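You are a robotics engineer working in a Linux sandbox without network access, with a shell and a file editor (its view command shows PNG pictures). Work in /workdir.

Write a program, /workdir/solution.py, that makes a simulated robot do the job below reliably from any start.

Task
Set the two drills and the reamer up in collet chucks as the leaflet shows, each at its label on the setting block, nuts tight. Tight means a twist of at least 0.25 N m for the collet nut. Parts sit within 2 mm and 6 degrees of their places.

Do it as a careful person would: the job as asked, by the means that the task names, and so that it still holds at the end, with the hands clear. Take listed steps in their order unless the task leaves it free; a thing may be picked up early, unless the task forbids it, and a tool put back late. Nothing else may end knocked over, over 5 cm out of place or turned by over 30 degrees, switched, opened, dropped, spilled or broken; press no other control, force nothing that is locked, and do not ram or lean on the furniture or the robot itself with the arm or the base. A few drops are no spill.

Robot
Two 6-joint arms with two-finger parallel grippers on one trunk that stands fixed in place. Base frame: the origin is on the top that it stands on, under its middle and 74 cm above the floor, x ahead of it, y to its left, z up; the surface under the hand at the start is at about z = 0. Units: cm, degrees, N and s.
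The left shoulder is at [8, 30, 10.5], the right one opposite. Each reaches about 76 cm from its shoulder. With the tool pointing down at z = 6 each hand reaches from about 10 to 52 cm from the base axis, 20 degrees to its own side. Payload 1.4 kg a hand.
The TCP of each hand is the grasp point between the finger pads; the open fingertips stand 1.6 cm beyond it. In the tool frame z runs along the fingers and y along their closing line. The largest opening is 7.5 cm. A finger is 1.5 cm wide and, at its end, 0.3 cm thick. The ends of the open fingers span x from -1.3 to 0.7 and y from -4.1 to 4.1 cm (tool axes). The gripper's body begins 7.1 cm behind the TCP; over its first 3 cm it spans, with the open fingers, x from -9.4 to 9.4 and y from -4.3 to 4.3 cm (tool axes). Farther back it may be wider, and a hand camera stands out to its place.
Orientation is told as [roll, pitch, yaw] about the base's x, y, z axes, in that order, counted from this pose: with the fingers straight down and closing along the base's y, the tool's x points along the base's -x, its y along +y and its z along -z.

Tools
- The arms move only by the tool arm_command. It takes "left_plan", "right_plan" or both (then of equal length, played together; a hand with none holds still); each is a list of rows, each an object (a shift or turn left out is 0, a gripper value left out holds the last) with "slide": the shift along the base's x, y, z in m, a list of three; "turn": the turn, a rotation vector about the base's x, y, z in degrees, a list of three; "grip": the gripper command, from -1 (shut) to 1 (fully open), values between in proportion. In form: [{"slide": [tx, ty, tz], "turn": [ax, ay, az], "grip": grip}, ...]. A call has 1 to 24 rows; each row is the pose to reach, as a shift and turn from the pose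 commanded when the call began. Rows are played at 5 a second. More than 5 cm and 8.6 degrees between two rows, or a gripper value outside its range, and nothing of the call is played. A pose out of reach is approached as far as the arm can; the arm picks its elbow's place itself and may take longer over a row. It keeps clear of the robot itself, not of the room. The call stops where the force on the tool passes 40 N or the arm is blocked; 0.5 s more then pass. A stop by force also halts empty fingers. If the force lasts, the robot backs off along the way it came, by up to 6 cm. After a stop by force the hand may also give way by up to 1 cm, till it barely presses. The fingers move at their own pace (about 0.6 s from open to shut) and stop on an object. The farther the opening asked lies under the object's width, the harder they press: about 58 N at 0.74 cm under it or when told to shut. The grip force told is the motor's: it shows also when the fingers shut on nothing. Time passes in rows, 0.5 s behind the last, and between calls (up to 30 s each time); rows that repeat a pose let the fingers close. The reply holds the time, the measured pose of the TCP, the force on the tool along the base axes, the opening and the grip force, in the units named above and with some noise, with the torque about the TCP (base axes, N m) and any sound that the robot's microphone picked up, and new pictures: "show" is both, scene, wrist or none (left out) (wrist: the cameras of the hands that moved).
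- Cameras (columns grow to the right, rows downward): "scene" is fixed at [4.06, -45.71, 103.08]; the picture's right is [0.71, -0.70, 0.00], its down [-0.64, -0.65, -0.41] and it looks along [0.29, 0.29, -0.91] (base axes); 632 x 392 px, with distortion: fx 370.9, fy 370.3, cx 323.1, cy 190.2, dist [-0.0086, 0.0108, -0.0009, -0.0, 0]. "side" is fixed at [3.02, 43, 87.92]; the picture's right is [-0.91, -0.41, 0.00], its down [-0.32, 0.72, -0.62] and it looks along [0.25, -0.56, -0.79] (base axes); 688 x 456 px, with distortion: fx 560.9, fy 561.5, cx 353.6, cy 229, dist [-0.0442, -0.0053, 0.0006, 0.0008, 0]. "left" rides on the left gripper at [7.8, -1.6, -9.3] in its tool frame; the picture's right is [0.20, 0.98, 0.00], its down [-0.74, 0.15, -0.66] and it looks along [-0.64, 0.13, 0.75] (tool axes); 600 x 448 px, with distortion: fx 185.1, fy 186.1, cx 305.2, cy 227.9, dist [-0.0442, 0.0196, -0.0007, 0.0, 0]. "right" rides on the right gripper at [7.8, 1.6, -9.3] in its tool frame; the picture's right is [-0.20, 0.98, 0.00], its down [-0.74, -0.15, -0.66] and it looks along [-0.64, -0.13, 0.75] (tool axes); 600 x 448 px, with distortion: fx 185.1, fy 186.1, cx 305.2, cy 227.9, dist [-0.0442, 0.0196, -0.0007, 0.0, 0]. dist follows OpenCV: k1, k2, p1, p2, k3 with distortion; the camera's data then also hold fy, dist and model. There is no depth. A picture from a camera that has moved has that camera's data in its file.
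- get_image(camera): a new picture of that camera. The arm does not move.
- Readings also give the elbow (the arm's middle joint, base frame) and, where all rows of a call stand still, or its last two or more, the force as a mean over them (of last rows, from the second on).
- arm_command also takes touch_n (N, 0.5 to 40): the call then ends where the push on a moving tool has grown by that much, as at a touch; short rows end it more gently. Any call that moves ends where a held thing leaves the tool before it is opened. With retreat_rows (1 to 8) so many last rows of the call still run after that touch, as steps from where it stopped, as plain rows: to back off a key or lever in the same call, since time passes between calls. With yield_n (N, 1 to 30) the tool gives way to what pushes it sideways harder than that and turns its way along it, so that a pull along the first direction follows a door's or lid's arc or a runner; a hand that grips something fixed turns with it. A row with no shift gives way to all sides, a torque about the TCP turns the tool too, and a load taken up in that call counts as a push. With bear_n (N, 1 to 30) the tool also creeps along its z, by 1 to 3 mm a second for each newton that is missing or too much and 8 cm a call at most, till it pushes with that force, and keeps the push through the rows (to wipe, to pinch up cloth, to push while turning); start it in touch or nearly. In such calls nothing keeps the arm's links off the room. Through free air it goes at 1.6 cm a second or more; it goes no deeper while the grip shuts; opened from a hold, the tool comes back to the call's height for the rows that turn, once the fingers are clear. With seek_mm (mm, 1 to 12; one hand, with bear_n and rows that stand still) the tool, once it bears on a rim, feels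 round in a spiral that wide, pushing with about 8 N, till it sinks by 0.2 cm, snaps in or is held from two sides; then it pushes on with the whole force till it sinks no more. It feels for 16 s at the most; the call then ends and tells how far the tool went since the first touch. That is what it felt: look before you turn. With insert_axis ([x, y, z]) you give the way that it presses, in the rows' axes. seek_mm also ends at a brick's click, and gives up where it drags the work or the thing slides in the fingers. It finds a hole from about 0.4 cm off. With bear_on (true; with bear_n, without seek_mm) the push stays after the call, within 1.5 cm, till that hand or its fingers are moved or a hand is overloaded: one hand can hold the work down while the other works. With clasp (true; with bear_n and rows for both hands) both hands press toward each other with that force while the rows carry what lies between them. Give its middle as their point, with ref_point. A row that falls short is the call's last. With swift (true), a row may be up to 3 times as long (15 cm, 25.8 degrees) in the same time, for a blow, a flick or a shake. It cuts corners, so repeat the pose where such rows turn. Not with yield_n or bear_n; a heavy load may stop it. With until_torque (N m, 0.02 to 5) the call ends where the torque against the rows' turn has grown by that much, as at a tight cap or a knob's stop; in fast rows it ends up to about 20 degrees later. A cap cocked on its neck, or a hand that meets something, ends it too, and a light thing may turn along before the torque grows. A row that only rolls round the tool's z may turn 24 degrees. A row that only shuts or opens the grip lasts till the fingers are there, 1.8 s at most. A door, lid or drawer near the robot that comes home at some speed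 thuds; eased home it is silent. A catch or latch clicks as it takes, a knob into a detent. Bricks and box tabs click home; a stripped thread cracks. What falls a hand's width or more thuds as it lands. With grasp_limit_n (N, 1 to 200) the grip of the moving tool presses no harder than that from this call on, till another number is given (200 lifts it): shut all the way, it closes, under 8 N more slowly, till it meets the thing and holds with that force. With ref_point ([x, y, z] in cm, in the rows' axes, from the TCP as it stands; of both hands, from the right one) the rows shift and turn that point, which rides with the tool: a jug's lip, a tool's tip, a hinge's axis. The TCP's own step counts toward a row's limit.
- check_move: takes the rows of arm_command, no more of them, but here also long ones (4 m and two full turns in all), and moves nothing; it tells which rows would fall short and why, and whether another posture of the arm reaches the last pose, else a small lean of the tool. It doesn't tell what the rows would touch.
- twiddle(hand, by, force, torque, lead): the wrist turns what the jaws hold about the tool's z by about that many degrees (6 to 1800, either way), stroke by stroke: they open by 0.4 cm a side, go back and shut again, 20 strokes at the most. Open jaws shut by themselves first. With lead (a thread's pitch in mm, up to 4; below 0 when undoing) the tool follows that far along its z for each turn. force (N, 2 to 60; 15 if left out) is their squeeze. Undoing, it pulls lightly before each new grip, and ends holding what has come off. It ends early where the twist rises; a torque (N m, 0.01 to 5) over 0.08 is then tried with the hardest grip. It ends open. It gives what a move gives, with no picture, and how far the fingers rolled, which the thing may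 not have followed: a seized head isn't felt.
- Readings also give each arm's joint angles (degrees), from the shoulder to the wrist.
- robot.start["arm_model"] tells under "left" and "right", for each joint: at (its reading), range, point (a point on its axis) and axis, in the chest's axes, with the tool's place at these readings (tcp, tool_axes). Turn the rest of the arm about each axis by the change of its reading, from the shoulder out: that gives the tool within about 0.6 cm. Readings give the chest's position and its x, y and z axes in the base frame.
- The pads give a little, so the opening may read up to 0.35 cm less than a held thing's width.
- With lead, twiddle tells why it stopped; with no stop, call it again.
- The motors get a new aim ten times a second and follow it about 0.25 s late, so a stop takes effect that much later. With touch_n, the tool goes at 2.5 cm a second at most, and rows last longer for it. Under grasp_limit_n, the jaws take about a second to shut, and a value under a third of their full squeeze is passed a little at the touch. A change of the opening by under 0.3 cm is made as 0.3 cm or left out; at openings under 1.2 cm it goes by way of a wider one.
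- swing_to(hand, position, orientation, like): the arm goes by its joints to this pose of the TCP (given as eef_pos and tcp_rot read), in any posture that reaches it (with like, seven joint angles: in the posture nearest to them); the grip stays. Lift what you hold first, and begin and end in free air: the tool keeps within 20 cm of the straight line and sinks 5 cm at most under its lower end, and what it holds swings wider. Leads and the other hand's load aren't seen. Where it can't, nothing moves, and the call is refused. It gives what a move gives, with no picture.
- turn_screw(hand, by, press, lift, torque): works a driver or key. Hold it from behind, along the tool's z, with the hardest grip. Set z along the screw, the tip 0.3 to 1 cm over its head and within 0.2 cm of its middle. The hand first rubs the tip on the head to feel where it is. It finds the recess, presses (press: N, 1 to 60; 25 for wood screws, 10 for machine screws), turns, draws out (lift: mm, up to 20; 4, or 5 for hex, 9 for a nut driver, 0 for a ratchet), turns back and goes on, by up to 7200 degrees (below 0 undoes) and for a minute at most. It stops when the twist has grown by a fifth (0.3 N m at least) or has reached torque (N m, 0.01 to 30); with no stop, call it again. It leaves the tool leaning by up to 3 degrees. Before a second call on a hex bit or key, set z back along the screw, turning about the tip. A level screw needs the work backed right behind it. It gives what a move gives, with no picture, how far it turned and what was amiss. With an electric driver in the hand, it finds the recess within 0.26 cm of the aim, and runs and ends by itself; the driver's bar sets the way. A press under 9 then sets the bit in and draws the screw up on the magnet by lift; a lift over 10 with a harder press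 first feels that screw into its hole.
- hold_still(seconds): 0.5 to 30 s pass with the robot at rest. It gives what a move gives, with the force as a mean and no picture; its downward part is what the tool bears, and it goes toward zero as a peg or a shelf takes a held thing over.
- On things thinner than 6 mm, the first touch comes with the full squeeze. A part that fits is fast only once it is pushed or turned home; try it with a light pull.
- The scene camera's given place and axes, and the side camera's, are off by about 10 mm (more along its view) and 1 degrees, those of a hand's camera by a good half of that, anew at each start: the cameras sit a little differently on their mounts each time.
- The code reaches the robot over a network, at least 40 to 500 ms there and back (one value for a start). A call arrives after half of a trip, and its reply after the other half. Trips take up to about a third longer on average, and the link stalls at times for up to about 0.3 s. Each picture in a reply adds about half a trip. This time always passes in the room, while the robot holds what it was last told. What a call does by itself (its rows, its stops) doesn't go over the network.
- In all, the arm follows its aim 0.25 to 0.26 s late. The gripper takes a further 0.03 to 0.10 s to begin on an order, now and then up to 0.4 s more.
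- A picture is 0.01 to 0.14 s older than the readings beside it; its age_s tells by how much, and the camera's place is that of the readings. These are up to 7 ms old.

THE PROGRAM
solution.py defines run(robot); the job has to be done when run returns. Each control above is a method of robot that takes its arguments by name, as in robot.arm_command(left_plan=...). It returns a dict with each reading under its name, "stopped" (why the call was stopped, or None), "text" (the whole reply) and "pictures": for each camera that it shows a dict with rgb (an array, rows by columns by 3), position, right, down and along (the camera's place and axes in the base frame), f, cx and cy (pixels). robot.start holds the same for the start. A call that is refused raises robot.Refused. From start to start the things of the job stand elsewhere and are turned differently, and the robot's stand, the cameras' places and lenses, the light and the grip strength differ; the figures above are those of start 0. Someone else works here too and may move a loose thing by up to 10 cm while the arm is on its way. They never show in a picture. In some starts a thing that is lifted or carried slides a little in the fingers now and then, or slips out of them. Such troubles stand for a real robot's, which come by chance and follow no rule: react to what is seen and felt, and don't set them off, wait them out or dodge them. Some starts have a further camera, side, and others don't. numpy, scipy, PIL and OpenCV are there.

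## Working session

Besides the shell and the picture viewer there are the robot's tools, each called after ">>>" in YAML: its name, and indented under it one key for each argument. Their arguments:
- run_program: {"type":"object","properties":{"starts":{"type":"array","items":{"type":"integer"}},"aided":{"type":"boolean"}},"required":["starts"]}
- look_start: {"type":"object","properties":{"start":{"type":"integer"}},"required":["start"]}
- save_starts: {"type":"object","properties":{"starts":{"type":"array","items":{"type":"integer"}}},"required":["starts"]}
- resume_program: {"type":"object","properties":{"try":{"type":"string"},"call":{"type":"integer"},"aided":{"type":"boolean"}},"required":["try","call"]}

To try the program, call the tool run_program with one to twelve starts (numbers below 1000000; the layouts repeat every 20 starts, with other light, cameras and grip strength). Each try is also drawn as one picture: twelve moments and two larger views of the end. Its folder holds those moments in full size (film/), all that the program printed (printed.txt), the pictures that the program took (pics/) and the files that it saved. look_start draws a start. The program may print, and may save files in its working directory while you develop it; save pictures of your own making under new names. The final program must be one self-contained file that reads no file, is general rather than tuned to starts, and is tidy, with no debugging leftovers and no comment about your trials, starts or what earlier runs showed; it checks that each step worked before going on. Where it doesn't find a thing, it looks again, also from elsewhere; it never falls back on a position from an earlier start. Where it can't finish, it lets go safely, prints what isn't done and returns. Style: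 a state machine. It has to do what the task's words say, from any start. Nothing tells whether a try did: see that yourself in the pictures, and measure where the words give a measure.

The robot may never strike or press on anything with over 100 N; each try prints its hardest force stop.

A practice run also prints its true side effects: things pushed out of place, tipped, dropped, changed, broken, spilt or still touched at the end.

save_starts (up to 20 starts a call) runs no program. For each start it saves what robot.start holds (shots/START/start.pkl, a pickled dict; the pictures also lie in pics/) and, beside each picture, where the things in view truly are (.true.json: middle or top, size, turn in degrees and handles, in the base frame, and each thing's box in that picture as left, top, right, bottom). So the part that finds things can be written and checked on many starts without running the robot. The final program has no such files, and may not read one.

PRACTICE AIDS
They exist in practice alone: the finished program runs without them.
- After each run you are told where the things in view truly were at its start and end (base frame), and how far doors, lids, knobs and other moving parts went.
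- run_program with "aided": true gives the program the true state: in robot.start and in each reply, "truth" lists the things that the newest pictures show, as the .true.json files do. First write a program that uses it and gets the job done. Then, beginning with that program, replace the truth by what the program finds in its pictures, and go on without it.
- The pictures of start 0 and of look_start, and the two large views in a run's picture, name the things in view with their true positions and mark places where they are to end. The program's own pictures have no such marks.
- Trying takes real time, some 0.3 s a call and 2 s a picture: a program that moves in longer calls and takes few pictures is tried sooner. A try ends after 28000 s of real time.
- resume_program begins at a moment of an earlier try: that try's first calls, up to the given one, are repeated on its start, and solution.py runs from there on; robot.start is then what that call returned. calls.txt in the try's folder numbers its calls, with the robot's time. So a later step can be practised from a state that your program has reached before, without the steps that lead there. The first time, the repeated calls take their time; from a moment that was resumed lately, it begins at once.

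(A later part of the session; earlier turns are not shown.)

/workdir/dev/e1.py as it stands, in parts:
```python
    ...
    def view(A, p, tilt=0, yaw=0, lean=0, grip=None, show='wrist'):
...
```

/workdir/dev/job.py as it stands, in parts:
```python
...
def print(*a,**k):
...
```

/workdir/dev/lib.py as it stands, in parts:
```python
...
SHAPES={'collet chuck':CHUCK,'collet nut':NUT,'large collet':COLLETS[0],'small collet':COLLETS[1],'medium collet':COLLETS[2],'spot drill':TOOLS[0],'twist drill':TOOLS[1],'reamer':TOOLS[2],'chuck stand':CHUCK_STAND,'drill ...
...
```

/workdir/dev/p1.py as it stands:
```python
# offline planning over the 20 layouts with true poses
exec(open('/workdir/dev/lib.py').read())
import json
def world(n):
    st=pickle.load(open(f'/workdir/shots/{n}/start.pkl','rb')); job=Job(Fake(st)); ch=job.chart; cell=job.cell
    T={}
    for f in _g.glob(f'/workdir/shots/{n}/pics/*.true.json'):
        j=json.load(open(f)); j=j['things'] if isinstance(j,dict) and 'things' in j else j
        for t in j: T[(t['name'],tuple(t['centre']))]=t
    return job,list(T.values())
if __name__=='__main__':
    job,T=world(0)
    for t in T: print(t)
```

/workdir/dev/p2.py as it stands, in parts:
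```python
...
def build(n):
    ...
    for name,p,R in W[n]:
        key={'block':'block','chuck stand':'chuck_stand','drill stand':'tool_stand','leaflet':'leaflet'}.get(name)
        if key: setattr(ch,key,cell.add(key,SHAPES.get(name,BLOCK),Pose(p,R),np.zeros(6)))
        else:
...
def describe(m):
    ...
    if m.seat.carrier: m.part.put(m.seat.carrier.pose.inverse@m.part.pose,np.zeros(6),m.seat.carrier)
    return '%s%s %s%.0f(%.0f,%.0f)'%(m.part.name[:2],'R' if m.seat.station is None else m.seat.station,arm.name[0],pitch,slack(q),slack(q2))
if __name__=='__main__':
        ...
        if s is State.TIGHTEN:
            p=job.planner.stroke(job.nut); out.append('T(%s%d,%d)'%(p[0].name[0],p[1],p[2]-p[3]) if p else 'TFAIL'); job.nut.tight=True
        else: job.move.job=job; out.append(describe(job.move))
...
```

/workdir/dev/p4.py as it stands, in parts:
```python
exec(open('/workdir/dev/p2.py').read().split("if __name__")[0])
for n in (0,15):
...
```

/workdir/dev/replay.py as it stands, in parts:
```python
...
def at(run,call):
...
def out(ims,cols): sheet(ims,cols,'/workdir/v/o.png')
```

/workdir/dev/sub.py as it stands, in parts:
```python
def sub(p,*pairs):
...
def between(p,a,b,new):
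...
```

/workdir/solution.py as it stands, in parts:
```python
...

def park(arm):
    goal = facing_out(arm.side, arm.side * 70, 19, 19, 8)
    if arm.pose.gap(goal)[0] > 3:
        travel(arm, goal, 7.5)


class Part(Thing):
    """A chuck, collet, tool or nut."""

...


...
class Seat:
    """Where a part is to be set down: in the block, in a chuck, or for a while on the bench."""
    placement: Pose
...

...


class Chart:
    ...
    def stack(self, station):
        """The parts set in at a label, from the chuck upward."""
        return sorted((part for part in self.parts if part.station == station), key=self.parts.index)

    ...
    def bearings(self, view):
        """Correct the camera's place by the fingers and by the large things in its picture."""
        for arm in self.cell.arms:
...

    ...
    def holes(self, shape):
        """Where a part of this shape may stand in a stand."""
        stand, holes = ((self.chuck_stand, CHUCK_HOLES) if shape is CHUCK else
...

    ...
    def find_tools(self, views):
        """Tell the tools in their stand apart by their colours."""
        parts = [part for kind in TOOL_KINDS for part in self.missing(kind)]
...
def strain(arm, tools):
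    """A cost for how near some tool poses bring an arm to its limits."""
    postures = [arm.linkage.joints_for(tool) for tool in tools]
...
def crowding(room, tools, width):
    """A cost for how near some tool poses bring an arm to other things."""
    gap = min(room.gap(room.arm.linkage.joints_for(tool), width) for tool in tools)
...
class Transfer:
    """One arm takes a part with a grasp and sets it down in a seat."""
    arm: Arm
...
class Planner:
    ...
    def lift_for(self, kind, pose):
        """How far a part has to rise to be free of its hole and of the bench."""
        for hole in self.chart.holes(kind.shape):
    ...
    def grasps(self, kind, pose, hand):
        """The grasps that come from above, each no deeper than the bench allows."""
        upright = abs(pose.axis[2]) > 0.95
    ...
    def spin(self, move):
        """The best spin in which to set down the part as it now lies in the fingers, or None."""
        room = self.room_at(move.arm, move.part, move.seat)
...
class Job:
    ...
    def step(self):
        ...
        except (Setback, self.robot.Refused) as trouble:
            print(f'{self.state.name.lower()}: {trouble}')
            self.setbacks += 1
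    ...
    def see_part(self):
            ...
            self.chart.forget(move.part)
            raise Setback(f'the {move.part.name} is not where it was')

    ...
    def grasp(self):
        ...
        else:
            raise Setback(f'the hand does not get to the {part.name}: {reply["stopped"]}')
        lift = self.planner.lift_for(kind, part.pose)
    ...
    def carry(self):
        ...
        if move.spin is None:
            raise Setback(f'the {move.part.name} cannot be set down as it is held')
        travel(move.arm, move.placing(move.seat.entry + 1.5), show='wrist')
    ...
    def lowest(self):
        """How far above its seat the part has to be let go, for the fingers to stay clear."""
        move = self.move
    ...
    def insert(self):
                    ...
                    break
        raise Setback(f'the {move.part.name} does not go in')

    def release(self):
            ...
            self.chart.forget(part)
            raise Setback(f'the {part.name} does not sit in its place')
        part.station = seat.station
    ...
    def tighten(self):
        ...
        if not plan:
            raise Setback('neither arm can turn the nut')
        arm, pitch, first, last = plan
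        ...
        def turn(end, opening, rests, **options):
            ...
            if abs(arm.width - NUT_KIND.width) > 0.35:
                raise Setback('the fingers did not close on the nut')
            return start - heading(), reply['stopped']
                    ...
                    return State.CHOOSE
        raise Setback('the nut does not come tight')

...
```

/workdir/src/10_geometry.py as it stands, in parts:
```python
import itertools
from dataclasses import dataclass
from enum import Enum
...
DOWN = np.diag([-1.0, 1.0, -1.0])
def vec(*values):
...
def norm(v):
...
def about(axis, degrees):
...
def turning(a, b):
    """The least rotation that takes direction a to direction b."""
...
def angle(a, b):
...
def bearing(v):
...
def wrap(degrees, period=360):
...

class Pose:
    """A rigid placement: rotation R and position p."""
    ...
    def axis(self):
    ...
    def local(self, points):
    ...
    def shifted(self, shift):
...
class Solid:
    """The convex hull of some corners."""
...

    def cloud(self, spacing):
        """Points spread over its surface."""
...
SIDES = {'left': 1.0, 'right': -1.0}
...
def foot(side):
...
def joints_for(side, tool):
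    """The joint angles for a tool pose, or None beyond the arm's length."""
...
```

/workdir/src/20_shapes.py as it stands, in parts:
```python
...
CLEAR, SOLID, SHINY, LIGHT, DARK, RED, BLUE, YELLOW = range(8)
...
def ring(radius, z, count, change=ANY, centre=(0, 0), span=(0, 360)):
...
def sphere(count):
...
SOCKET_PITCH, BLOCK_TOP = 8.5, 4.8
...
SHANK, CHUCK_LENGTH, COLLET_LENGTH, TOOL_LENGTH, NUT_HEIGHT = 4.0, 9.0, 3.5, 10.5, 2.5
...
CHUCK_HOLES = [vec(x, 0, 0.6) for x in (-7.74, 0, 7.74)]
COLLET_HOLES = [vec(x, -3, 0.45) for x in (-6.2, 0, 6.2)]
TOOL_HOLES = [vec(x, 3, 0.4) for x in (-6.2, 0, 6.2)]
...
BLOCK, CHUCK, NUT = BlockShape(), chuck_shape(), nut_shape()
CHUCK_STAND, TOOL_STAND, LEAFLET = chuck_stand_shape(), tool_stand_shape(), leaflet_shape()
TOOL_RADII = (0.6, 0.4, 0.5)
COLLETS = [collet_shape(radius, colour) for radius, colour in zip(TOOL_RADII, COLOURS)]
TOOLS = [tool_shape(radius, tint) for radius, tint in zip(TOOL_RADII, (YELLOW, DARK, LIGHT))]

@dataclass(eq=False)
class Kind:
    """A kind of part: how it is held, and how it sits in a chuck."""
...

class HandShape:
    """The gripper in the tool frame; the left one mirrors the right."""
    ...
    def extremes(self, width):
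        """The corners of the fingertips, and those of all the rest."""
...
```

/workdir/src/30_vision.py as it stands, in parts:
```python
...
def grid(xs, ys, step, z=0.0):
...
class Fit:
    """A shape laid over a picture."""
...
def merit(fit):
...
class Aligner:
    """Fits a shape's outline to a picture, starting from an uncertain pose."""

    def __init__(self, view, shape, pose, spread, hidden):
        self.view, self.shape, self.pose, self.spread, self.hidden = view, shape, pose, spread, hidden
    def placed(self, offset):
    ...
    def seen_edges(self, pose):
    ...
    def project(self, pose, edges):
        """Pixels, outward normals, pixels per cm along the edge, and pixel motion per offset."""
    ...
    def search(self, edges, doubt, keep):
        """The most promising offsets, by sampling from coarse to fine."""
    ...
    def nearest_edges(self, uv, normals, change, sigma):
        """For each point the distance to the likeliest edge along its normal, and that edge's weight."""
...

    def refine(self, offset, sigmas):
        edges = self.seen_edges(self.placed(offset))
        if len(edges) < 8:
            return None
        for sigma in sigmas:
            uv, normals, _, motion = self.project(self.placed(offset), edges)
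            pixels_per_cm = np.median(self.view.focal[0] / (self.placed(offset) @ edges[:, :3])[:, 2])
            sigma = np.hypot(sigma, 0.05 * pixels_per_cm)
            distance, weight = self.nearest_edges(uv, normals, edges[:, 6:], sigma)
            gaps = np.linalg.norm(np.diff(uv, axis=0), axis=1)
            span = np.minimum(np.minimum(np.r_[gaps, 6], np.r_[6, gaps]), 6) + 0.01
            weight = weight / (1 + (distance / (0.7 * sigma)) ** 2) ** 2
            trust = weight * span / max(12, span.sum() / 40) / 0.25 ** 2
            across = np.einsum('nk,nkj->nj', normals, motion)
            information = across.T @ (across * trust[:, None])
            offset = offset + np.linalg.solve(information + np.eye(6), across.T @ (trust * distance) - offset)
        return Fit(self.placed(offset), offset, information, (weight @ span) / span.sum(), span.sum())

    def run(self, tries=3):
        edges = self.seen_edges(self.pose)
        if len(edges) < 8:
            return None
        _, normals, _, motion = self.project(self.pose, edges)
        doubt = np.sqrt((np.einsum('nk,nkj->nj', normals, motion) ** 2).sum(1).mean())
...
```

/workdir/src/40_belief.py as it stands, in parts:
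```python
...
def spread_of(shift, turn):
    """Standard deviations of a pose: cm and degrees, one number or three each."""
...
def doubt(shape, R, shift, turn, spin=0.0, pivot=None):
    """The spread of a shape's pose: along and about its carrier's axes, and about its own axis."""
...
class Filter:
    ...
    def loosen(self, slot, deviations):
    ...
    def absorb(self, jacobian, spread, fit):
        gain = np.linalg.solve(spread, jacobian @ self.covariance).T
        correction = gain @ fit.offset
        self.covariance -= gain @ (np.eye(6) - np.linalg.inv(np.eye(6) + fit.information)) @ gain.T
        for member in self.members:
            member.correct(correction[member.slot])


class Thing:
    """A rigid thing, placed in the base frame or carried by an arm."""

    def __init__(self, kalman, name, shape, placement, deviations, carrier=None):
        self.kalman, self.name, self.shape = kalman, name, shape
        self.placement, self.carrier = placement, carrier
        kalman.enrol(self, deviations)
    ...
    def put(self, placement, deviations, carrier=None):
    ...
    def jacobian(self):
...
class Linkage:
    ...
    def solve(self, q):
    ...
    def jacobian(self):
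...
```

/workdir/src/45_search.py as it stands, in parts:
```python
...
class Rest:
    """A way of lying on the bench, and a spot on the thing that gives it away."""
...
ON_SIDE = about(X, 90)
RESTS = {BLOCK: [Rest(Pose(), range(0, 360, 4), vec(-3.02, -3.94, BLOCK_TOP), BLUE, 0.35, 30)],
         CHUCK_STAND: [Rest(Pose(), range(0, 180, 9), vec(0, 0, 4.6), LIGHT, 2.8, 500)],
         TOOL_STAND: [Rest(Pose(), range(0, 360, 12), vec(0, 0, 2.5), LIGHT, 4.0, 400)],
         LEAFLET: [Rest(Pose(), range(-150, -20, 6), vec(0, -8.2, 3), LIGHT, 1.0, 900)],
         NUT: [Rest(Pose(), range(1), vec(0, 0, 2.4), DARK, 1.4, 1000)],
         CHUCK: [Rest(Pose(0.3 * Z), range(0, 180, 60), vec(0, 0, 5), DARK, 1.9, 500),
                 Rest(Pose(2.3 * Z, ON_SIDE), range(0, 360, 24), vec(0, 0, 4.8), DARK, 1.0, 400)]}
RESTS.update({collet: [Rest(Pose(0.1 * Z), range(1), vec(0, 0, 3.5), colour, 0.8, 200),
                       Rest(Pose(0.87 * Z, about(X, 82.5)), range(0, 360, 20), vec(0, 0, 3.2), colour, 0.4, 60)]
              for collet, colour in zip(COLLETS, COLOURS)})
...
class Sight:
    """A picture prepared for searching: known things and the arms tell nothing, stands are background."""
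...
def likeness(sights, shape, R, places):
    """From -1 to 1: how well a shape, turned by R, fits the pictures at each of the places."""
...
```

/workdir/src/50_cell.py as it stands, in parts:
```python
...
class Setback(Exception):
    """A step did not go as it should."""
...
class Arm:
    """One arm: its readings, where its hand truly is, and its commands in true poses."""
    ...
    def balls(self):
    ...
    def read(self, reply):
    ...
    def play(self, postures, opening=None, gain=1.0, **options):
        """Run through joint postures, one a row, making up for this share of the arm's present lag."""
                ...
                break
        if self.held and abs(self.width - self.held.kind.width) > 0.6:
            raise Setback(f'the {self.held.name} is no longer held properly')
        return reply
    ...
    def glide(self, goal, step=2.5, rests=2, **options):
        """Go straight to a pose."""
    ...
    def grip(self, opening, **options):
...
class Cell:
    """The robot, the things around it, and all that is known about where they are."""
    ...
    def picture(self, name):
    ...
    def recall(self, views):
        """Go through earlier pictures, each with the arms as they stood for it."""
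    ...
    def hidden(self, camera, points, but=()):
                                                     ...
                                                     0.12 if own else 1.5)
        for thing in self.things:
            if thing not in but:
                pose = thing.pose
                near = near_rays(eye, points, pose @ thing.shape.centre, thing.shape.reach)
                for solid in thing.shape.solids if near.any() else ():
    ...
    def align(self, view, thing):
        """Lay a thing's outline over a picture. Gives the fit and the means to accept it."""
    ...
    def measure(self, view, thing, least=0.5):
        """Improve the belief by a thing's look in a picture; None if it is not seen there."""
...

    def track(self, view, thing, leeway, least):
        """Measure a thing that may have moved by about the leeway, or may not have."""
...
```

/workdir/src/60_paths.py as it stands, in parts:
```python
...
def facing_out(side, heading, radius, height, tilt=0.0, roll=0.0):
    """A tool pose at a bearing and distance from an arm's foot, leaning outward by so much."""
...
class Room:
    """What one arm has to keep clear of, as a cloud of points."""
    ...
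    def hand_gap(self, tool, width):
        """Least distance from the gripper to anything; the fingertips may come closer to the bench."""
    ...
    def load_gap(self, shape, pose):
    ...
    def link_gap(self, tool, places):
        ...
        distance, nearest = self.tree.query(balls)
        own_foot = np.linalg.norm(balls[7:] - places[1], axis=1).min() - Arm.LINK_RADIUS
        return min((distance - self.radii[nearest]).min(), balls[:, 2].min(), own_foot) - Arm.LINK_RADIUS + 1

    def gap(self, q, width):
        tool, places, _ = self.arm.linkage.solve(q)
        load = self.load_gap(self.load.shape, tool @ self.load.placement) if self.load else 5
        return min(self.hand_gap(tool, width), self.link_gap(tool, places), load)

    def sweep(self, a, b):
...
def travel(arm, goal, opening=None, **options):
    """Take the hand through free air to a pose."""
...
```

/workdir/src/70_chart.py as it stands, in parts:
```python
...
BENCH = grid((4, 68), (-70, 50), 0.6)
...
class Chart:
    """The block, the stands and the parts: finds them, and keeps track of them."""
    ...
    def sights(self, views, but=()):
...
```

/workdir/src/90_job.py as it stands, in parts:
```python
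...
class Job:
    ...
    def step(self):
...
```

```bash
cd /workdir && cat > dev/v5.py <<'E'
exec(open('/workdir/dev/p1.py').read().split("if __name__")[0])
for n in range(20):
    job,T=world(n)
    o=[(t['name'][-6:],t['centre'],t['tilt']) for t in T if t['tilt']>1 and t['name']!='leaflet']
    if o: print(n,o)
E
python3 dev/v5.py; cat > dev/v6.py <<'E'
exec(open('/workdir/dev/replay.py').read())
job,rp=at('015_start26',0); ch=job.chart; keep=[]
fp=Chart.find_parts
def f(s,views): keep.extend(views); fp(s,views)
Chart.find_parts=f
job.step()
S=ch.sights(keep); print([(round(s,2),p.p) for s,p in search(S,COLLETS[2],BENCH,3)])
p=vec(19.9,-32.4,0)
print([(s.view.camera.name,round(likeness([s],COLLETS[2],np.eye(3),p[None])[0],2)) for s in S],likeness(S,COLLETS[2],np.eye(3),p[None]))
out([cv2.resize(np.clip(v.image,0,255).astype(np.uint8)[:,:,::-1],(400,300)) for v in keep],3)
E
python3 dev/v6.py
```

```text
0 [(' chuck', [52.5, 0.5, 2.4], 90), (' chuck', [37.5, -6.8, 2.4], 70)]
3 [(' chuck', [25.0, 3.0, 2.1], 90)]
5 [(' chuck', [21.6, 4.9, 2.1], 90)]
7 [(' chuck', [32.7, 6.9, 2.4], 90)]
13 [(' chuck', [53.8, 11.2, 2.1], 90), (' chuck', [35.6, 5.6, 5.0], 5)]
15 [(' chuck', [52.2, 9.1, 2.4], 90), (' chuck', [37.8, -1.0, 5.0], 3)]
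17 [('collet', [25.4, -48.0, 1.1], 81)]
18 [(' chuck', [42.5, 4.2, 5.0], 3)]
[(np.float64(0.32), array([ 19.75, -32.8 ,   0.1 ]))]
[('right', np.float64(0.0)), ('left', np.float64(0.0)), ('right', np.float64(0.0)), ('right', np.float64(0.0)), ('right', np.float64(0.0)), ('left', np.float64(0.0)), ('left', np.float64(0.18)), ('left', np.float64(0.03)), ('scene', np.float64(0.03))] [0.12]
```

View /workdir/v/o.png

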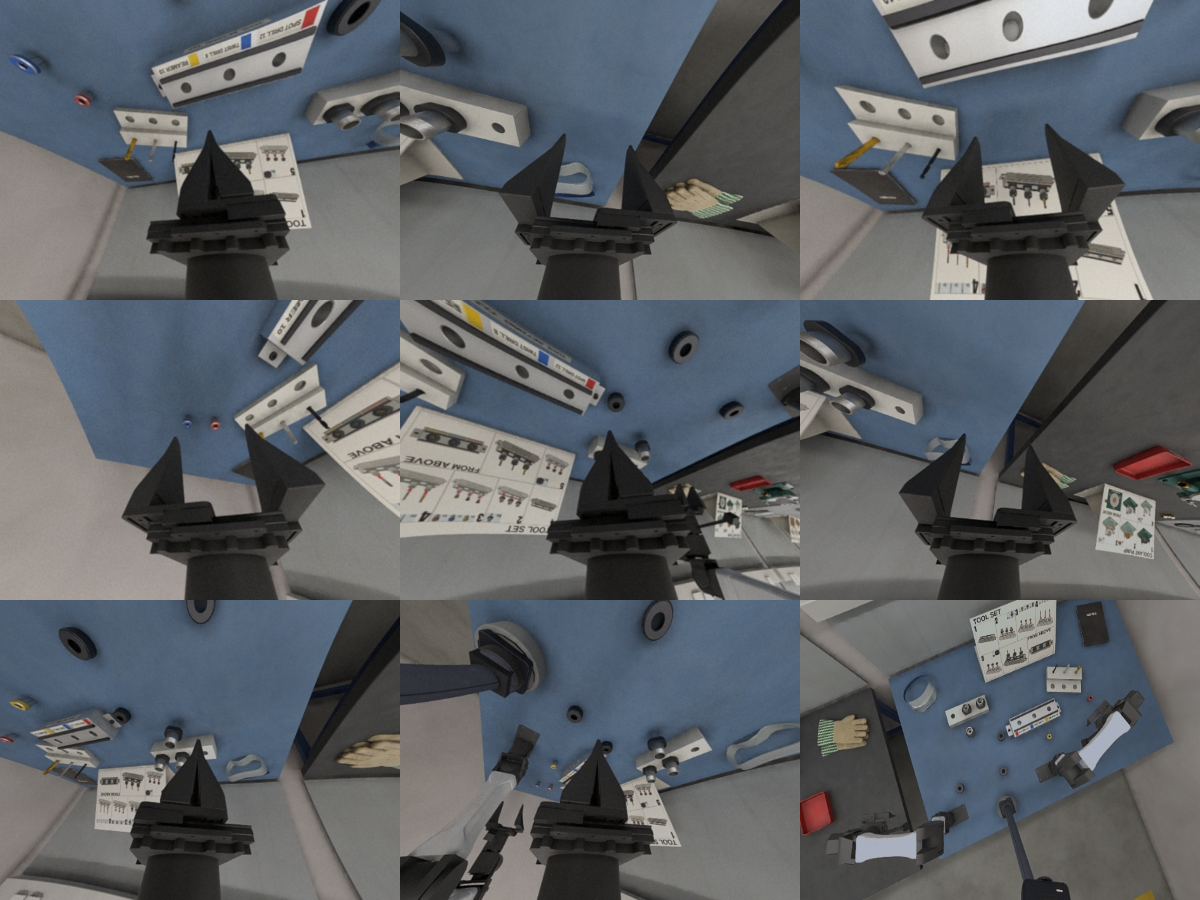

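```bash
cd /workdir && cp -r src /tmp/src_v1 && python3 - <<'E'
import sys; sys.path.insert(0,'/workdir/dev')
from sub import *
sub('10_geometry.py',("from dataclasses import dataclass","from dataclasses import dataclass, replace"),
("""    def cloud(self, spacing):""",'''    def tops(self, points):
        """Its height over each of some points on the bench; zero beside it or where it hangs high."""
        level, slope = points @ self.planes[:, :3].T + self.planes[:, 3], self.planes[:, 2]
        heights = -level / np.where(np.abs(slope) < 1e-3, 1e-3, slope)
        top, bottom = heights[:, slope > -1e-3].min(1), heights[:, slope <= -1e-3].max(1)
        return np.where((top > bottom) & (bottom < 10), top, 0)

    def cloud(self, spacing):'''),
("""class Pose:""",'''def off_line(points, a, b):
    """The least distance from some points to the stretch from a to b."""
    shares = np.clip((points - a) @ (b - a) / ((b - a) @ (b - a)), 0, 1)
    return np.linalg.norm(points - a - np.outer(shares, b - a), axis=1).min()


class Pose:'''))
between('20_shapes.py',"@dataclass(eq=False)\nclass Kind","class HandShape",'''@dataclass(frozen=True)
class Hold:
    """The height on a part's axis at which the pads take it, how far beyond the TCP, and the opening there."""
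    height: float
    depth: float
    width: float

    @property
    def opening(self):
        return self.width + 2.1

    def fits(self, width):
        return abs(width - self.width) < 0.2 + 0.08 * self.width

    def grasp(self, azimuth, pitch):
        """The tool's pose in the part's frame, leaning from its axis toward the azimuth."""
        R = about(Z, azimuth) @ about(Y, -pitch) @ DOWN
        return Pose(Z * self.height - R[:, 2] * self.depth, R)


@dataclass(eq=False)
class Kind:
    """A kind of part: how it is held, and how it sits in a chuck."""
    name: str
    shape: Shape
    holds: tuple       # the first is the one for setting it in
    seat: float        # the height of its foot above the chuck's foot
    entry: float       # how far above its seat it meets what it goes into
    least: float       # the likeness from which a picture is taken to show it


NUT_HOLD = Hold(1.5, 0.8, 4.05)
CHUCK_KIND = Kind('chuck', CHUCK, (Hold(7.6, 0.35, 3.18), Hold(4.75, 0.2, 4.6)), 0.0, SHANK, 0.5)
NUT_KIND = Kind('nut', NUT, (NUT_HOLD,), 8.56, 7.6, 0.55)
COLLET_KINDS = [Kind(size + ' collet', shape, (Hold(3.1, 0.8, 2.45),), 6.65, 2.35, 0.38)
                for size, shape in zip(('large', 'small', 'medium'), COLLETS)]
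TOOL_KINDS = [Kind(name, shape, (Hold(6.8, 0.0, 2 * radius - 0.12),), 5.65, 4.5, 0.3)
              for name, shape, radius in zip(('spot drill', 'twist drill', 'reamer'), TOOLS, TOOL_RADII)]
STEPS = ([CHUCK_KIND] * 3, COLLET_KINDS, TOOL_KINDS, [NUT_KIND] * 3)


''')
between('30_vision.py',"    def refine(self","    def run(self",'''    def refine(self, offset, sigmas):
        """Pull the outline onto the edges. It may also swell as a whole, since blur shifts them."""
        edges = self.seen_edges(self.placed(offset))
        if len(edges) < 8:
            return None
        state = np.r_[offset, 0]
        for sigma in sigmas:
            pose = self.placed(state[:6])
            uv, normals, _, motion = self.project(pose, edges)
            pixels_per_cm = np.median(self.view.focal[0] / (pose @ edges[:, :3])[:, 2])
            sigma = np.hypot(sigma, 0.05 * pixels_per_cm)
            distance, weight = self.nearest_edges(uv + normals * state[6] * self.SWELL, normals, edges[:, 6:], sigma)
            gaps = np.linalg.norm(np.diff(uv, axis=0), axis=1)
            span = np.minimum(np.minimum(np.r_[gaps, 6], np.r_[6, gaps]), 6) + 0.01
            weight = weight / (1 + (distance / (0.7 * sigma)) ** 2) ** 2
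            trust = weight * span / max(12, span.sum() / 40) / 0.25 ** 2
            across = np.c_[np.einsum('nk,nkj->nj', normals, motion), np.full(len(uv), self.SWELL)]
            told = across.T @ (across * trust[:, None])
            state = state + np.linalg.solve(told + np.eye(7), across.T @ (trust * distance) - state)
        information = told[:6, :6] - np.outer(told[6, :6], told[6, :6]) / (told[6, 6] + 1)
        return Fit(self.placed(state[:6]), state[:6], information, (weight @ span) / span.sum(), span.sum())

''')
sub('30_vision.py',('''starting from an uncertain pose."""
''','''starting from an uncertain pose."""
    SWELL = 0.35
'''))
sub('40_belief.py',("""        correction = gain @ fit.offset
        self.covariance -= gain @ (np.eye(6) - np.linalg.inv(np.eye(6) + fit.information)) @ gain.T
""",'''        self.covariance -= gain @ (np.eye(6) - np.linalg.inv(np.eye(6) + fit.information)) @ gain.T
        self.correct(gain @ fit.offset)

    def observe(self, row, surprise, deviation):
        """Take in one measured number, which depends on the errors as the row tells."""
        gain = self.covariance @ row / (row @ self.covariance @ row + deviation ** 2)
        self.covariance -= np.outer(gain, row @ self.covariance)
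        self.correct(gain * surprise)

    def correct(self, correction):
'''))
sub('50_cell.py',("if self.held and abs(self.width - self.held.kind.width) > 0.6:","if self.held and not self.held.hold.fits(self.width):"),
("is no longer held properly","has slipped out of the fingers"))
between('50_cell.py',"    def track(self",None,'''    def track(self, view, thing, leeway, least, spins=(0,)):
        """Measure a thing that may have moved by about the leeway and turned by one of the spins."""
        steady = thing.placement, self.kalman.covariance.copy()
        options = [(max(merit(self.align(view, thing)[0]) + 0.08, least), *steady)]
        self.kalman.loosen(thing.slot, leeway)
        for spin in spins:
            thing.placement = steady[0] @ Pose(R=about(Z, spin))
            options.append((merit(self.align(view, thing)[0]), thing.placement, self.kalman.covariance))
        _, thing.placement, self.kalman.covariance = max(options, key=lambda option: option[0])
        return self.measure(view, thing, least)


''')
sub('60_paths.py',("""    def gap(self, q, width):
        tool, places, _ = self.arm.linkage.solve(q)
        load = self.load_gap(self.load.shape, tool @ self.load.placement) if self.load else 5
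        return min(self.hand_gap(tool, width), self.link_gap(tool, places), load)
""",'''    def own_gap(self, tool, places, width):
        """Least distance from the gripper to its own arm's foot and upper arm."""
        corners = tool @ np.vstack(self.arm.hand.shape.extremes(width))
        return min(off_line(corners, places[0], places[0] + 8 * Z) - 6.2, off_line(corners, *places[1:3]) - 3.8)

    def gap(self, q, width):
        tool, places, _ = self.arm.linkage.solve(q)
        load = self.load_gap(self.load.shape, tool @ self.load.placement) if self.load else 5
        return min(self.hand_gap(tool, width), self.link_gap(tool, places), self.own_gap(tool, places, width), load)
'''),
("""        own_foot = np.linalg.norm(balls[7:] - places[1], axis=1).min() - Arm.LINK_RADIUS
        return min((distance - self.radii[nearest]).min(), balls[:, 2].min(), own_foot) - Arm.LINK_RADIUS + 1""",
"""        return min((distance - self.radii[nearest]).min(), balls[:, 2].min()) - Arm.LINK_RADIUS + 1"""))
E
cat > src/70_chart.py <<'E'
# ---------------------------------------------------------------- keeping track of things

class Part(Thing):
    """A chuck, collet, tool or nut."""

    def __init__(self, kalman, kind):
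        super().__init__(kalman, kind.name, kind.shape, Pose(), np.zeros(6))
        self.kind = kind
        self.hold = None       # how the fingers have it
        self.station = None    # the label at which it has been set in
        self.tight = False

    @property
    def spins(self):
        """The turns about its axis that a picture from afar does not tell apart."""
        return range(0, 180, 26) if self.shape is CHUCK else (0,)


@dataclass
class Seat:
    """Where a part is to be set down: in the block, in a chuck, or for a while on the bench."""
    placement: Pose
    entry: float = 0.5
    spins: range = range(0, 360, 15)
    carrier: Thing = None
    station: int = None

    def pose(self, spin=0, lift=0.0):
        pose = self.carrier.pose @ self.placement if self.carrier else self.placement
        return Pose(pose.p + Z * lift, pose.R @ about(Z, spin))


class Chart:
    """The block, the stands and the parts, as far as they have been found."""

    def __init__(self, cell):
        self.cell = cell
        self.fixed = {}
        self.parts = [Part(cell.kalman, kind) for step in STEPS for kind in step]

    @property
    def block(self):
        return self.fixed.get(BLOCK)

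    @property
    def loose(self):
        return [part for part in self.parts if part.station is None and part in self.cell.things]

    @property
    def missing(self):
        return [part for part in self.parts if part not in self.cell.things]

    def stack(self, station):
        """The parts set in at a label, from the chuck upward."""
        return [part for part in self.parts if part.station == station and station is not None]

    def seats(self, kind):
        """The empty seats that are ready for a part of this kind."""
        seats = []
        for station in range(3):
            stack = self.stack(station)
            if self.block and len(stack) < len(STEPS) and STEPS[len(stack)][station] is kind:
                socket = Pose(((station - 1) * SOCKET_PITCH, 0, BLOCK_TOP - SHANK))
                seats.append(Seat(Pose(Z * kind.seat), kind.entry, carrier=stack[0], station=station) if stack else
                             Seat(socket, kind.entry, range(0, 360, 180), self.block, station))
        return sorted(seats, key=lambda seat: seat.pose().p[1])

    def holes(self, shape):
        """Where a part of this shape may stand in a stand."""
        stand = self.fixed.get(CHUCK_STAND if shape is CHUCK else TOOL_STAND)
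        holes = CHUCK_HOLES if shape is CHUCK else TOOL_HOLES if shape in TOOLS else COLLET_HOLES
        return [stand.pose @ hole for hole in holes] if stand and shape is not NUT else []

    def ground(self, points):
        """The height of whatever stands on the bench at these points."""
        heights = np.zeros(len(points))
        for thing in self.cell.things:
            for solid in thing.shape.solids if thing.shape is not LEAFLET else ():
                heights = np.maximum(heights, Solid(thing.pose @ solid.corners).tops(points * (1, 1, 0)))
        return heights

    def admit(self, part, pose):
        """Enter a part at a found pose; an upright one stands in a hole or on the bench."""
        hole = next((hole for hole in self.holes(part.shape) if norm((hole - pose.p)[:2]) < 1.6), None)
        if pose.axis[2] > 0.99 and (hole is not None or pose.p[2] < 0.5):
            tilt = 2 if part.shape is CHUCK or part.shape in TOOLS else 0.2
            part.put(Pose(pose.p * (1, 1, 0) if hole is None else hole, pose.R),
                     doubt(part.shape, pose.R, (0.5, 0.5, 0.03), (tilt, tilt, 0), 12))
        else:
            flat = abs((pose @ part.shape.corners)[:, 2].min()) < 0.25 and any(
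                abs(pose.axis[2] - rest.pose.axis[2]) < 0.03 for rest in RESTS[part.shape])
            rise, tilt = (0.12, 2) if flat else (0.4, 8)
            part.put(pose, doubt(part.shape, pose.R, (0.5, 0.5, rise), (tilt, tilt, 8), 12))
        if part not in self.cell.things:
            self.cell.things.append(part)

    def settle(self, part, seat):
        """Enter a part as standing in a seat."""
        pose = Pose(seat.pose().p, turning(part.pose.axis, seat.pose().axis) @ part.pose.R)
        placement = seat.carrier.pose.inverse @ pose
        part.put(placement, doubt(part.shape, placement.R, (0.08, 0.08, 0.03), 0.5, 2), seat.carrier)
        part.station = seat.station

    def forget(self, thing):
        if thing in self.cell.things:
            self.cell.things.remove(thing)
        if thing in self.parts:
            thing.put(thing.pose, np.zeros(6))
            thing.station, thing.tight = None, False
        else:
            del self.fixed[thing.shape]

    def bearings(self, view):
        """Correct the camera's place by the fingers and by the large things in its picture."""
        for arm in self.cell.arms:
            if view.camera is arm.camera:
                self.cell.measure(view, arm.hand, 0.55)
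        for thing in sorted(self.fixed.values(), key=lambda thing: norm(thing.centre - view.camera.pose.p)):
            if thing.shape is not LEAFLET:
                self.cell.measure(view, thing, 0.55)
        return view

    def look(self, arm):
        return self.bearings(self.cell.picture(arm.name))

    def resemblance(self, view, part):
        """How well the colours in a picture agree with a part being where it is believed to be."""
        return likeness([Sight(self.cell, view, [part])], part.shape, part.pose.R, part.pose.p[None])[0]

    def recognise(self, view, part):
        """Whether a close picture shows a loose part at about its place, which it then corrects."""
        leeway = doubt(part.shape, part.pose.R, (0.8, 0.8, 0.05), (2, 2, 6), 8)
        fit = self.cell.track(view, part, leeway, 0.3, part.spins)
        return bool(fit) and fit.support + self.resemblance(view, part) > 0.7


E
cat > src/75_scout.py <<'E'
# ---------------------------------------------------------------- finding things in the pictures

def within_reach(places):
    return places[np.min([np.linalg.norm(places - foot(side), axis=1) for side in SIDES.values()], 0) < 64]


BENCH = within_reach(grid((2, 68), (-74, 54), 0.6))
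WIDE_BENCH = grid((14, 74), (-68, 40), 1.2)
FIXTURES = {LEAFLET: 'leaflet', TOOL_STAND: 'tool stand', CHUCK_STAND: 'chuck stand'}


class Scout:
    """One search: the pictures taken for it, and the leads that came to nothing."""

    def __init__(self, chart, lost_at=None):
        self.chart, self.cell, self.lost_at = chart, chart.cell, lost_at
        self.views, self.refuted = [], []
        self.places = within_reach(grid((4, 62), (-70, 50), 2))
        self.coverage = np.zeros(len(self.places))
        self.looks = 0

    def add(self, view):
        self.views = [*self.views[-11:], self.chart.bearings(view)]
        told = Sight(self.cell, view).read(self.places + Z, np.zeros((1, 3)), np.array([CLEAR]))[:, 0, 1]
        self.coverage += told ** 3

    def sights(self, but=(), last=12):
        return [Sight(self.cell, self.chart.bearings(view), but) for view in self.cell.recall(self.views[-last:])]

    def next_spot(self):
        """The part of the bench most worth a further look."""
        self.looks += 1
        want = np.exp(-1.5 * self.coverage) * (self.chart.ground(self.places) < 1)
        if self.lost_at is not None:
            want *= np.exp(-np.linalg.norm((self.places - self.lost_at)[:, :2], axis=1) / 12)
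        gaps = np.linalg.norm(self.places[:, None] - self.places, axis=2)
        best = (np.exp(-(gaps / 8) ** 2) @ want).argmax()
        self.coverage += 0.5 * np.exp(-(gaps[best] / 10) ** 2)
        return self.places[best]

    def find_fixtures(self):
        cell, fixed = self.cell, self.chart.fixed
        if BLOCK not in fixed:
            found = [(*best, view) for view in cell.recall(self.views)
                     for best in search([Sight(cell, view)], BLOCK, BENCH)]
            score, pose, view = max(found, key=lambda item: item[0], default=(0, None, None))
            if score < 0.45:
                return
            fixed[BLOCK] = cell.add('block', BLOCK, pose, spread_of((1.5, 1.5, 0.02), (0.02, 0.02, 3)))
            self.views.insert(0, self.views.pop(self.views.index(view)))
        for shape, name in FIXTURES.items():
            for score, pose in search(self.sights(), shape, WIDE_BENCH) if shape not in fixed else ():
                if score > 0.5:
                    fixed[shape] = cell.add(name, shape, pose, spread_of((0.8, 0.8, 0.02), (0.02, 0.02, 3)))

    def review(self):
        """Forget the stands and loose parts whose places the pictures show to be empty."""
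        stands = [thing for thing in self.chart.fixed.values() if thing.shape in (TOOL_STAND, CHUCK_STAND)]
        for thing in stands + self.chart.loose:
            sights = [Sight(self.cell, view, [thing]) for view in self.cell.recall(self.views[-4:])]
            if likeness(sights, thing.shape, thing.pose.R, thing.pose.p + grid((-1, 1), (-1, 1), 0.5)).max() < -0.15:
                self.chart.forget(thing)

    def find_tools(self):
        """Tell the tools in their stand apart by their colours."""
        parts = [part for part in self.chart.missing if part.shape in TOOLS]
        holes = [hole for hole in self.chart.holes(TOOLS[0])
                 if all(norm(part.pose.p - hole) > 1 for part in self.chart.loose)]
        if parts and holes:
            sights = self.sights()
            scores = np.array([likeness(sights, part.shape, np.eye(3), np.array(holes)) for part in parts])
            for i, j in zip(*linear_sum_assignment(-scores)):
                if scores[i, j] > 0.1:
                    self.chart.admit(parts[i], Pose(holes[j]))

    def find_parts(self):
        """Enter the parts that plainly stand upright. Gives the best lead on another: the part and a place."""
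        leads = []
        self.find_tools()
        for kind in dict.fromkeys(part.kind for part in self.chart.missing):
            parts = [part for part in self.chart.missing if part.kind is kind]
            places = BENCH
            for shape, place in self.refuted:
                places = places[(np.linalg.norm((places - place)[:, :2], axis=1) > 3) | (shape is not kind.shape)]
            for part, (score, pose) in zip(parts, search(self.sights(), kind.shape, places, len(parts))):
                if score > kind.least and pose.axis[2] > 0.99 and self.lost_at is None:
                    self.chart.admit(part, pose)
                elif score > kind.least * max(0.8 - 0.08 * self.looks, 0.3):
                    leads.append((score / kind.least, part, pose @ kind.shape.centre))
        return max(leads, key=lambda lead: lead[0])[1:] if leads else None

    def guesses(self, sights, shape, place):
        """The likeliest poses of a shape near a place: at rest on the bench, in a hole, or propped up."""
        cells = grid((-12, 12), (-12, 12), 0.25)
        ground = self.chart.ground(cells + place).reshape(97, 97)
        shifts = grid((-3.2, 3.2), (-3.2, 3.2), 0.4)
        turns = [(about(Z, yaw) @ rest.pose.R, 0.0) for rest in RESTS[shape]
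                 for yaw in range(0, rest.yaws.stop, max(rest.yaws.step // 2, 1))]
        if ground[16:-16, 16:-16].any():
            turns += [(turning(Z, way), 0.08) for way in sphere(1500 if shape in TOOLS else 300)
                      if shape not in TOOLS or way[0] > 0 and abs(way[2]) < 0.8]
        found = [(likeness(sights, shape, np.eye(3), hole[None])[0] + 0.05, Pose(hole))
                 for hole in self.chart.holes(shape) if norm((hole - place)[:2]) < 5]
        for R, handicap in turns:
            cloud = (shape.cloud[::len(shape.cloud) // 150 + 1] - shape.centre) @ R.T
            at = np.rint((shifts[:, None, :2] + cloud[:, :2] + 12) / 0.25).astype(int)
            heights = (ground[at[..., 1], at[..., 0]] - cloud[:, 2]).max(1)
            places = place * (1, 1, 0) + shifts + np.outer(heights, Z) - R @ shape.centre
            scores = likeness(sights, shape, R, places)
            found.append((scores.max() - handicap, Pose(places[scores.argmax()], R)))
        chosen = []
        for score, pose in sorted(found, key=lambda item: -item[0]):
            if len(chosen) < 6 and all(angle(pose.axis, other.axis) > 14 for _, other in chosen):
                chosen.append((score, pose))
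        return chosen

    def examine(self, part, place):
        """Make out a part's pose near a place in the last two pictures; False if it is not there."""
        cell, chart = self.cell, self.chart
        trials = []
        for score, pose in self.guesses(self.sights(last=2), part.shape, place):
            for spin in part.spins:
                trials.append([score, pose @ Pose(R=about(Z, spin))])
        for view in cell.recall(self.views[-2:]):
            for trial in trials:
                chart.admit(part, trial[1])
                trial[0] += merit(cell.align(view, part)[0]) / 2
        score, pose = max(trials, key=lambda trial: trial[0])
        chart.admit(part, pose)
        fits = [cell.measure(view, part, 0.3) for view in cell.recall(self.views[-2:])]
        if score < 0.8 or not any(fits):
            chart.forget(part)
            self.refuted.append((part.shape, place))
            return False
        for seat in chart.seats(part.kind):
            if norm(part.pose.p - seat.pose().p) < 0.6 and angle(part.pose.axis, Z) < 6:
                chart.settle(part, seat)
        return True


E
cat > src/80_plans.py <<'E'
# ---------------------------------------------------------------- choosing how to take and place a part

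PITCHES = (8, 15, 25, 35, 45, 53, 60, 75, 90, 105, 118, 128, 140, 155, 170, -15, -35, -50, -60, -75, -90, -110, -130)
STAND_OFF, LEAST_GAP = 5.5, 0.3
STROKE_OPENING = NUT_HOLD.width + 1.2


@cache
def adjusted(shape, hold, pitch, hand):
    """A hold, moved along the part until the fingers miss the rest of it; None if they never do."""
    for rise in (0, 0.3, 0.6, 0.9):
        moved = replace(hold, height=hold.height + rise)
        clouds = [moved.grasp(azimuth, pitch).local(shape.cloud) for azimuth in (0, 45, 90)]
        if hand.gaps(np.vstack(clouds), hold.opening - (1.2 if hold.width < 4.3 else 0.8)).min() > 0.28:
            return moved
    return None


def backed(tool, distance):
    return tool.shifted(-tool.axis * distance)


def crowding(room, tools, width):
    """A cost for how near some tool poses bring an arm to other things."""
    gap = min(room.gap(room.arm.linkage.joints_for(tool), width) for tool in tools)
    return np.inf if gap < LEAST_GAP else max(0.7 / gap - 0.35, 0)


def cheapest(options):
    """Of (first cost, functions for further costs, item), the least total cost and its item."""
    best = np.inf, None
    for cost, further, item in sorted(options, key=lambda option: option[0]):
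        for each in further:
            cost += each() if cost < best[0] else 0
        if cost < best[0]:
            best = cost, item
    return best


@dataclass
class Transfer:
    """One arm takes a part with a grasp and sets it down in a seat."""
    arm: Arm
    part: Part
    hold: Hold
    grasp: Pose
    seat: Seat
    spin: float = 0.0

    def taking(self):
        return self.part.pose @ self.grasp

    def placing(self, lift):
        return self.seat.pose(self.spin, lift) @ self.part.placement.inverse

    def misfit(self):
        """How far the part is beside its seat, how far above it, and how much it leans."""
        seat, pose = self.seat.pose(self.spin), self.part.pose
        return norm((pose.p - seat.p)[:2]), (pose.p - seat.p)[2], angle(pose.axis, seat.axis)


class Planner:
    """Chooses arms, grasps, resting places and viewpoints, shunning the tool poses that have failed."""

    def __init__(self, chart):
        self.chart, self.cell = chart, chart.cell
        self.shunned = []

    def strain(self, arm, tools):
        """A cost for how near some tool poses bring an arm to its limits."""
        postures = [arm.linkage.joints_for(tool) for tool in tools]
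        least = min(map(slack, postures))
        if least < 2.5:
            return np.inf
        shun = sum(2 * np.exp(-norm(np.divide(tools[0].gap(other), (4, 25))) ** 2) for other in self.shunned)
        return 3 / least + 0.5 * (postures[0][5] / 100) ** 2 + 0.5 * ((postures[0][4] - 90) / 50) ** 2 + shun

    def lift_for(self, kind, pose):
        """How far a part has to rise to be free of its hole and of the bench."""
        if any(norm(hole - pose.p) < 1 for hole in self.chart.holes(kind.shape)):
            return 5.2 if kind is CHUCK_KIND else 4.2
        return 2.5

    def grasps(self, shape, hold, pose, hand):
        """The grasps that come from above, each no deeper than the bench allows."""
        first = bearing(-pose.R[2]) if abs(pose.axis[2]) < 0.95 else 0
        tips = hand.extremes(hold.opening)[0]
        for azimuth, pitch in itertools.product(first + np.arange(0, 360, 15), PITCHES):
            tool = pose @ hold.grasp(azimuth, pitch)
            if tool.axis[2] < -0.45 and abs(tool.R[2, 1]) < 0.55:
                depth = round(hold.depth + max(0.15 - (tool @ tips)[:, 2].min(), 0) / -tool.axis[2], 1)
                fitted = depth < 1.55 and adjusted(shape, replace(hold, depth=depth), pitch, hand)
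                if fitted:
                    yield fitted, azimuth, pitch

    def placing(self, room, seat, grasp, hold):
        """The least cost of setting down a part that is grasped so, and the spin for it."""
        options = []
        for spin in seat.spins:
            low, high = (seat.pose(spin, lift) @ grasp for lift in (0, seat.entry + 1.5))
            tools = [low, high, backed(low, 3.5)]
            options.append((self.strain(room.arm, tools), [partial(crowding, room, tools, hold.opening)], spin))
        return cheapest(options)

    def room_at(self, arm, part, seat):
        return Room(arm, [part, *self.chart.stack(seat.station)], alone=True)

    def direct(self, part, pose, seat):
        """The least cost of bringing a part from a pose to a seat in one go, and the way to do it."""
        kind, options = part.kind, []
        lift = self.lift_for(kind, pose)

        @cache
        def placing(room, hold, azimuth, pitch):
            return self.placing(room, seat, hold.grasp(azimuth, pitch), hold)[0]

        for arm in self.cell.arms:
            here, there = Room(arm, [part], alone=True), self.room_at(arm, part, seat)
            for basic in kind.holds[:1] if seat.carrier else kind.holds:
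                for hold, azimuth, pitch in self.grasps(kind.shape, basic, pose, arm.hand.shape):
                    grasp = hold.grasp(azimuth, pitch)
                    tool = pose @ grasp
                    tools = [tool, backed(tool, 2.5), backed(tool, STAND_OFF), tool.shifted(Z * lift)]
                    slant = abs(pitch - 10) if seat.carrier else angle(tool.axis, -Z)
                    cost = self.strain(arm, tools) + min(slant / 35, 1.5) ** 2 + abs(tool.R[2, 1]) * (pose.axis[2] < 0.9)
                    further = (partial(placing, there, hold, azimuth if len(seat.spins) < 3 else 0, pitch),
                               partial(crowding, here, tools, hold.opening))
                    options.append((cost, further, Transfer(arm, part, hold, grasp, seat)))
        return cheapest(options)

    def free_spots(self, part, near):
        """Some free spots in the middle of the bench, the roomiest and nearest first."""
        spots = grid((18, 44), (-50, 26), 4)
        free = np.minimum(Room(self.cell.right, [part], alone=True).tree.query(spots + 2 * Z)[0], 11)
        order = np.argsort(np.linalg.norm(spots - near, axis=1) / 8 - free)
        chosen = []
        for spot in spots[order][free[order] > 6.5]:
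            if len(chosen) < 6 and all(norm(spot - other) > 9 for other in chosen):
                chosen.append(spot)
        return chosen

    def rests(self, part, leans=(0,)):
        """Seats on the bench: upright, then lying, with the upper end raised by each of the leans."""
        shape = part.shape
        spots = self.free_spots(part, (part.centre + self.chart.block.centre) / 2)
        if shape not in TOOLS:
            yield from (Seat(Pose(spot)) for spot in spots)
        lying = next(rest.pose.R for rest in RESTS[shape] if abs(rest.pose.axis[2]) < 0.5)
        for lean, spot, heading in itertools.product(leans, spots, range(0, 360, 45)):
            R = about(Z, heading) @ about(X, -lean) @ lying
            reach = shape.corners @ R.T
            yield Seat(Pose(spot - (R @ shape.centre) * (1, 1, 0) - Z * reach[:, 2].min(), R))

    def relay(self, part, seats):
        """A first leg to a rest from which the part can be brought to one of the seats."""
        best = np.inf, None
        for rest in self.rests(part):
            second = min(self.direct(part, rest.pose(spin), seat)[0] for seat in seats for spin in [0])
            if second < best[0]:
                first, transfer = self.direct(part, part.pose, rest)
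                best = min(best, (first + second, transfer), key=lambda option: option[0])
                if best[0] < 4.5:
                    break
        return best[1]

    def transfer(self, kind):
        """The next move toward setting in a part of this kind, or None."""
        seats, parts = self.chart.seats(kind), [part for part in self.chart.loose if part.kind is kind]
        for seat in seats:
            _, transfer = cheapest((cost, (), transfer) for cost, transfer in
                                   (self.direct(part, part.pose, seat) for part in parts))
            if transfer:
                return transfer
        return next(filter(None, (self.relay(part, seats[:1]) for part in parts)), None)

    def spin(self, move):
        """The best spin in which to set down the part as it now lies in the fingers, or None."""
        room = self.room_at(move.arm, move.part, move.seat)
        room.load = None
        return self.placing(room, move.seat, move.part.placement.inverse, move.hold)[1]

    def aside(self, move):
        """A move that puts the part in hand down on the bench, or None."""
        moves = (replace(move, seat=rest) for rest in self.rests(move.part, (0, 15, 30, 45, 60, 90)))
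        return next((each for each in moves if self.spin(each) is not None), None)

    def stroke(self, nut):
        """The arm, the pitch and the first and last azimuth of the widest stroke for turning a nut."""
        options = []
        for arm in self.cell.arms:
            room = Room(arm, self.chart.stack(nut.station), alone=True)
            azimuths = bearing(nut.centre - foot(arm.side)) + np.arange(-100, 101, 10)
            for pitch in (0, 8, 15, 25, 35, 45):
                span = []
                for azimuth in azimuths:
                    tool = Pose(nut.pose.p) @ NUT_HOLD.grasp(azimuth, pitch)
                    tools = [tool.shifted(Z * 0.3), tool.shifted(-0.7 * Z)]
                    free = self.strain(arm, tools) < 1.6 and crowding(room, tools, STROKE_OPENING) < 0.6
                    span = span[-15:] + [azimuth] if free else []
                    if len(span) > 3:
                        options.append((len(span) - pitch / 6, arm, pitch, span[-1], span[0]))
        return max(options, key=lambda option: option[0])[1:] if options else None

    def vantage(self, point, distance, eyes):
        """An arm and a tool pose from which to see a point, unlike the earlier eyes if that can be."""
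        around = point + ring(2, 0.5, 6)[:, :3]
        options = []

        def covered(eye):
            return 3 * self.cell.behind_things(eye, around).mean()

        for arm in self.cell.arms:
            room = Room(arm, alone=True)
            for azimuth, pitch, more in itertools.product(range(0, 360, 20), (0, 15, 30, 45, 60), (0, 4, 10, 20)):
                tool = Pose(point) @ Hold(0, distance + more, 0).grasp(azimuth, pitch)
                eye = tool @ arm.camera.placement.p
                alike = sum(max(1 - angle(eye - point, other - point) / 45, 0) for other in eyes)
                cost = self.strain(arm, [tool]) + 3 * alike + pitch / 40 + more / 8 if tool.p[2] > 11.5 else np.inf
                options.append((cost, [partial(covered, eye), partial(crowding, room, [tool], 7.5)], (arm, tool)))
        return cheapest(options)[1]


E
python3 - <<'E'
import sys; sys.path.insert(0,'/workdir/dev')
from sub import *
sub('50_cell.py',("""        for thing in self.things:
            if thing not in but:
                pose = thing.pose
""","""        return hidden | self.behind_things(eye, points, but)

    def behind_things(self, eye, points, but=()):
        hidden = np.zeros(len(points), bool)
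        for thing in self.things:
            if thing not in but:
                pose = thing.pose
"""))
sub('45_search.py',("""NUT: [Rest(Pose(), range(1), vec(0, 0, 2.4), DARK, 1.4, 1000)],""",
"""NUT: [Rest(Pose(), range(1), vec(0, 0, 2.4), DARK, 1.4, 1000),
               Rest(Pose(2.03 * Z, ON_SIDE), range(0, 360, 30), vec(0, 0, 1.2), DARK, 0.9, 300),
               Rest(Pose(2.35 * Z, about(X, 180)), range(1), vec(0, 0, 0), DARK, 1.7, 300)],"""),
("""range(0, 360, 20), vec(0, 0, 3.2), colour, 0.4, 60)]""","""range(0, 360, 20), vec(0, 0, 3.0), colour, 0.4, 60),
                       Rest(Pose(3.5 * Z, about(X, 180)), range(1), vec(0, 0, 2.9), colour, 1.0, 100)]"""),
("""ON_SIDE), range(0, 360, 24), vec(0, 0, 4.8), DARK, 1.0, 400)]}""","""ON_SIDE), range(0, 360, 24), vec(0, 0, 4.8), DARK, 1.0, 400),
                 Rest(Pose(9 * Z, about(X, 180)), range(0, 180, 60), vec(0, 0, 4), DARK, 1.7, 200)]}"""),
("about(X, 82.5)","about(X, 81.5)"))
open('/workdir/src/60_paths.py','a').write('''def park(arm):
    goal = facing_out(arm.side, arm.side * 70, 19, 19, 8)
    if arm.pose.gap(goal)[0] > 3:
        travel(arm, goal, 7.5)


''')
E
cat > src/90_job.py <<'E'
# ---------------------------------------------------------------- the job, as a state machine

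class State(Enum):
    SURVEY, SEARCH, INSPECT, CHOOSE, APPROACH, GRASP, CARRY, INSERT, RELEASE, TIGHTEN, RECOVER, FINISH = range(12)


LOOKOUTS = {'right': (-55, -5, 40), 'left': (10, -30, -65)}
THREAD_PITCH, TIGHT_TORQUE, MOST_TURN = 0.15, 0.5, 2400
MOST_LOOKS, MOST_SETBACKS = 18, 10


class Job:
    """Each state is a method that does one step, checks it, and names the next state."""

    def __init__(self, robot):
        self.robot, self.cell = robot, Cell(robot)
        self.chart = Chart(self.cell)
        self.planner, self.scout = Planner(self.chart), Scout(self.chart)
        self.move = self.lead = None
        self.setbacks = self.setbacks_in_hand = 0
        self.state = State.SURVEY

    def run(self):
        while self.state:
            self.step()

    def step(self):
        try:
            self.state = getattr(self, self.state.name.lower())()
        except (Setback, self.robot.Refused) as trouble:
            print(f'{self.state.name.lower()}: {trouble}')
            self.setbacks += 1
            self.state = State.RECOVER if self.state is not State.FINISH else None

    def make_way(self, arm):
        for other in self.cell.arms:
            if other is not arm:
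                park(other)

    def lose(self, part, why):
        """Give up the belief about where a part is, and have it searched for near its last place."""
        self.scout = Scout(self.chart, part.centre)
        self.chart.forget(part)
        raise Setback(f'the {part.name} {why}')

    # ------------------------------------------------------------ looking for things

    def survey(self):
        cell = self.cell
        for arm in cell.arms:
            self.scout.add(cell.picture(arm.name))
        for arm in (cell.right, cell.left):
            for heading in LOOKOUTS[arm.name]:
                opening = 7.5 if heading == LOOKOUTS[arm.name][0] else 0
                travel(arm, facing_out(arm.side, heading, 24, 21, 12), opening, show='wrist')
                self.scout.add(cell.picture(arm.name))
            park(arm)
        self.scout.add(cell.picture('scene'))
        return State.SEARCH

    def peer_at(self, point, distance, eyes=()):
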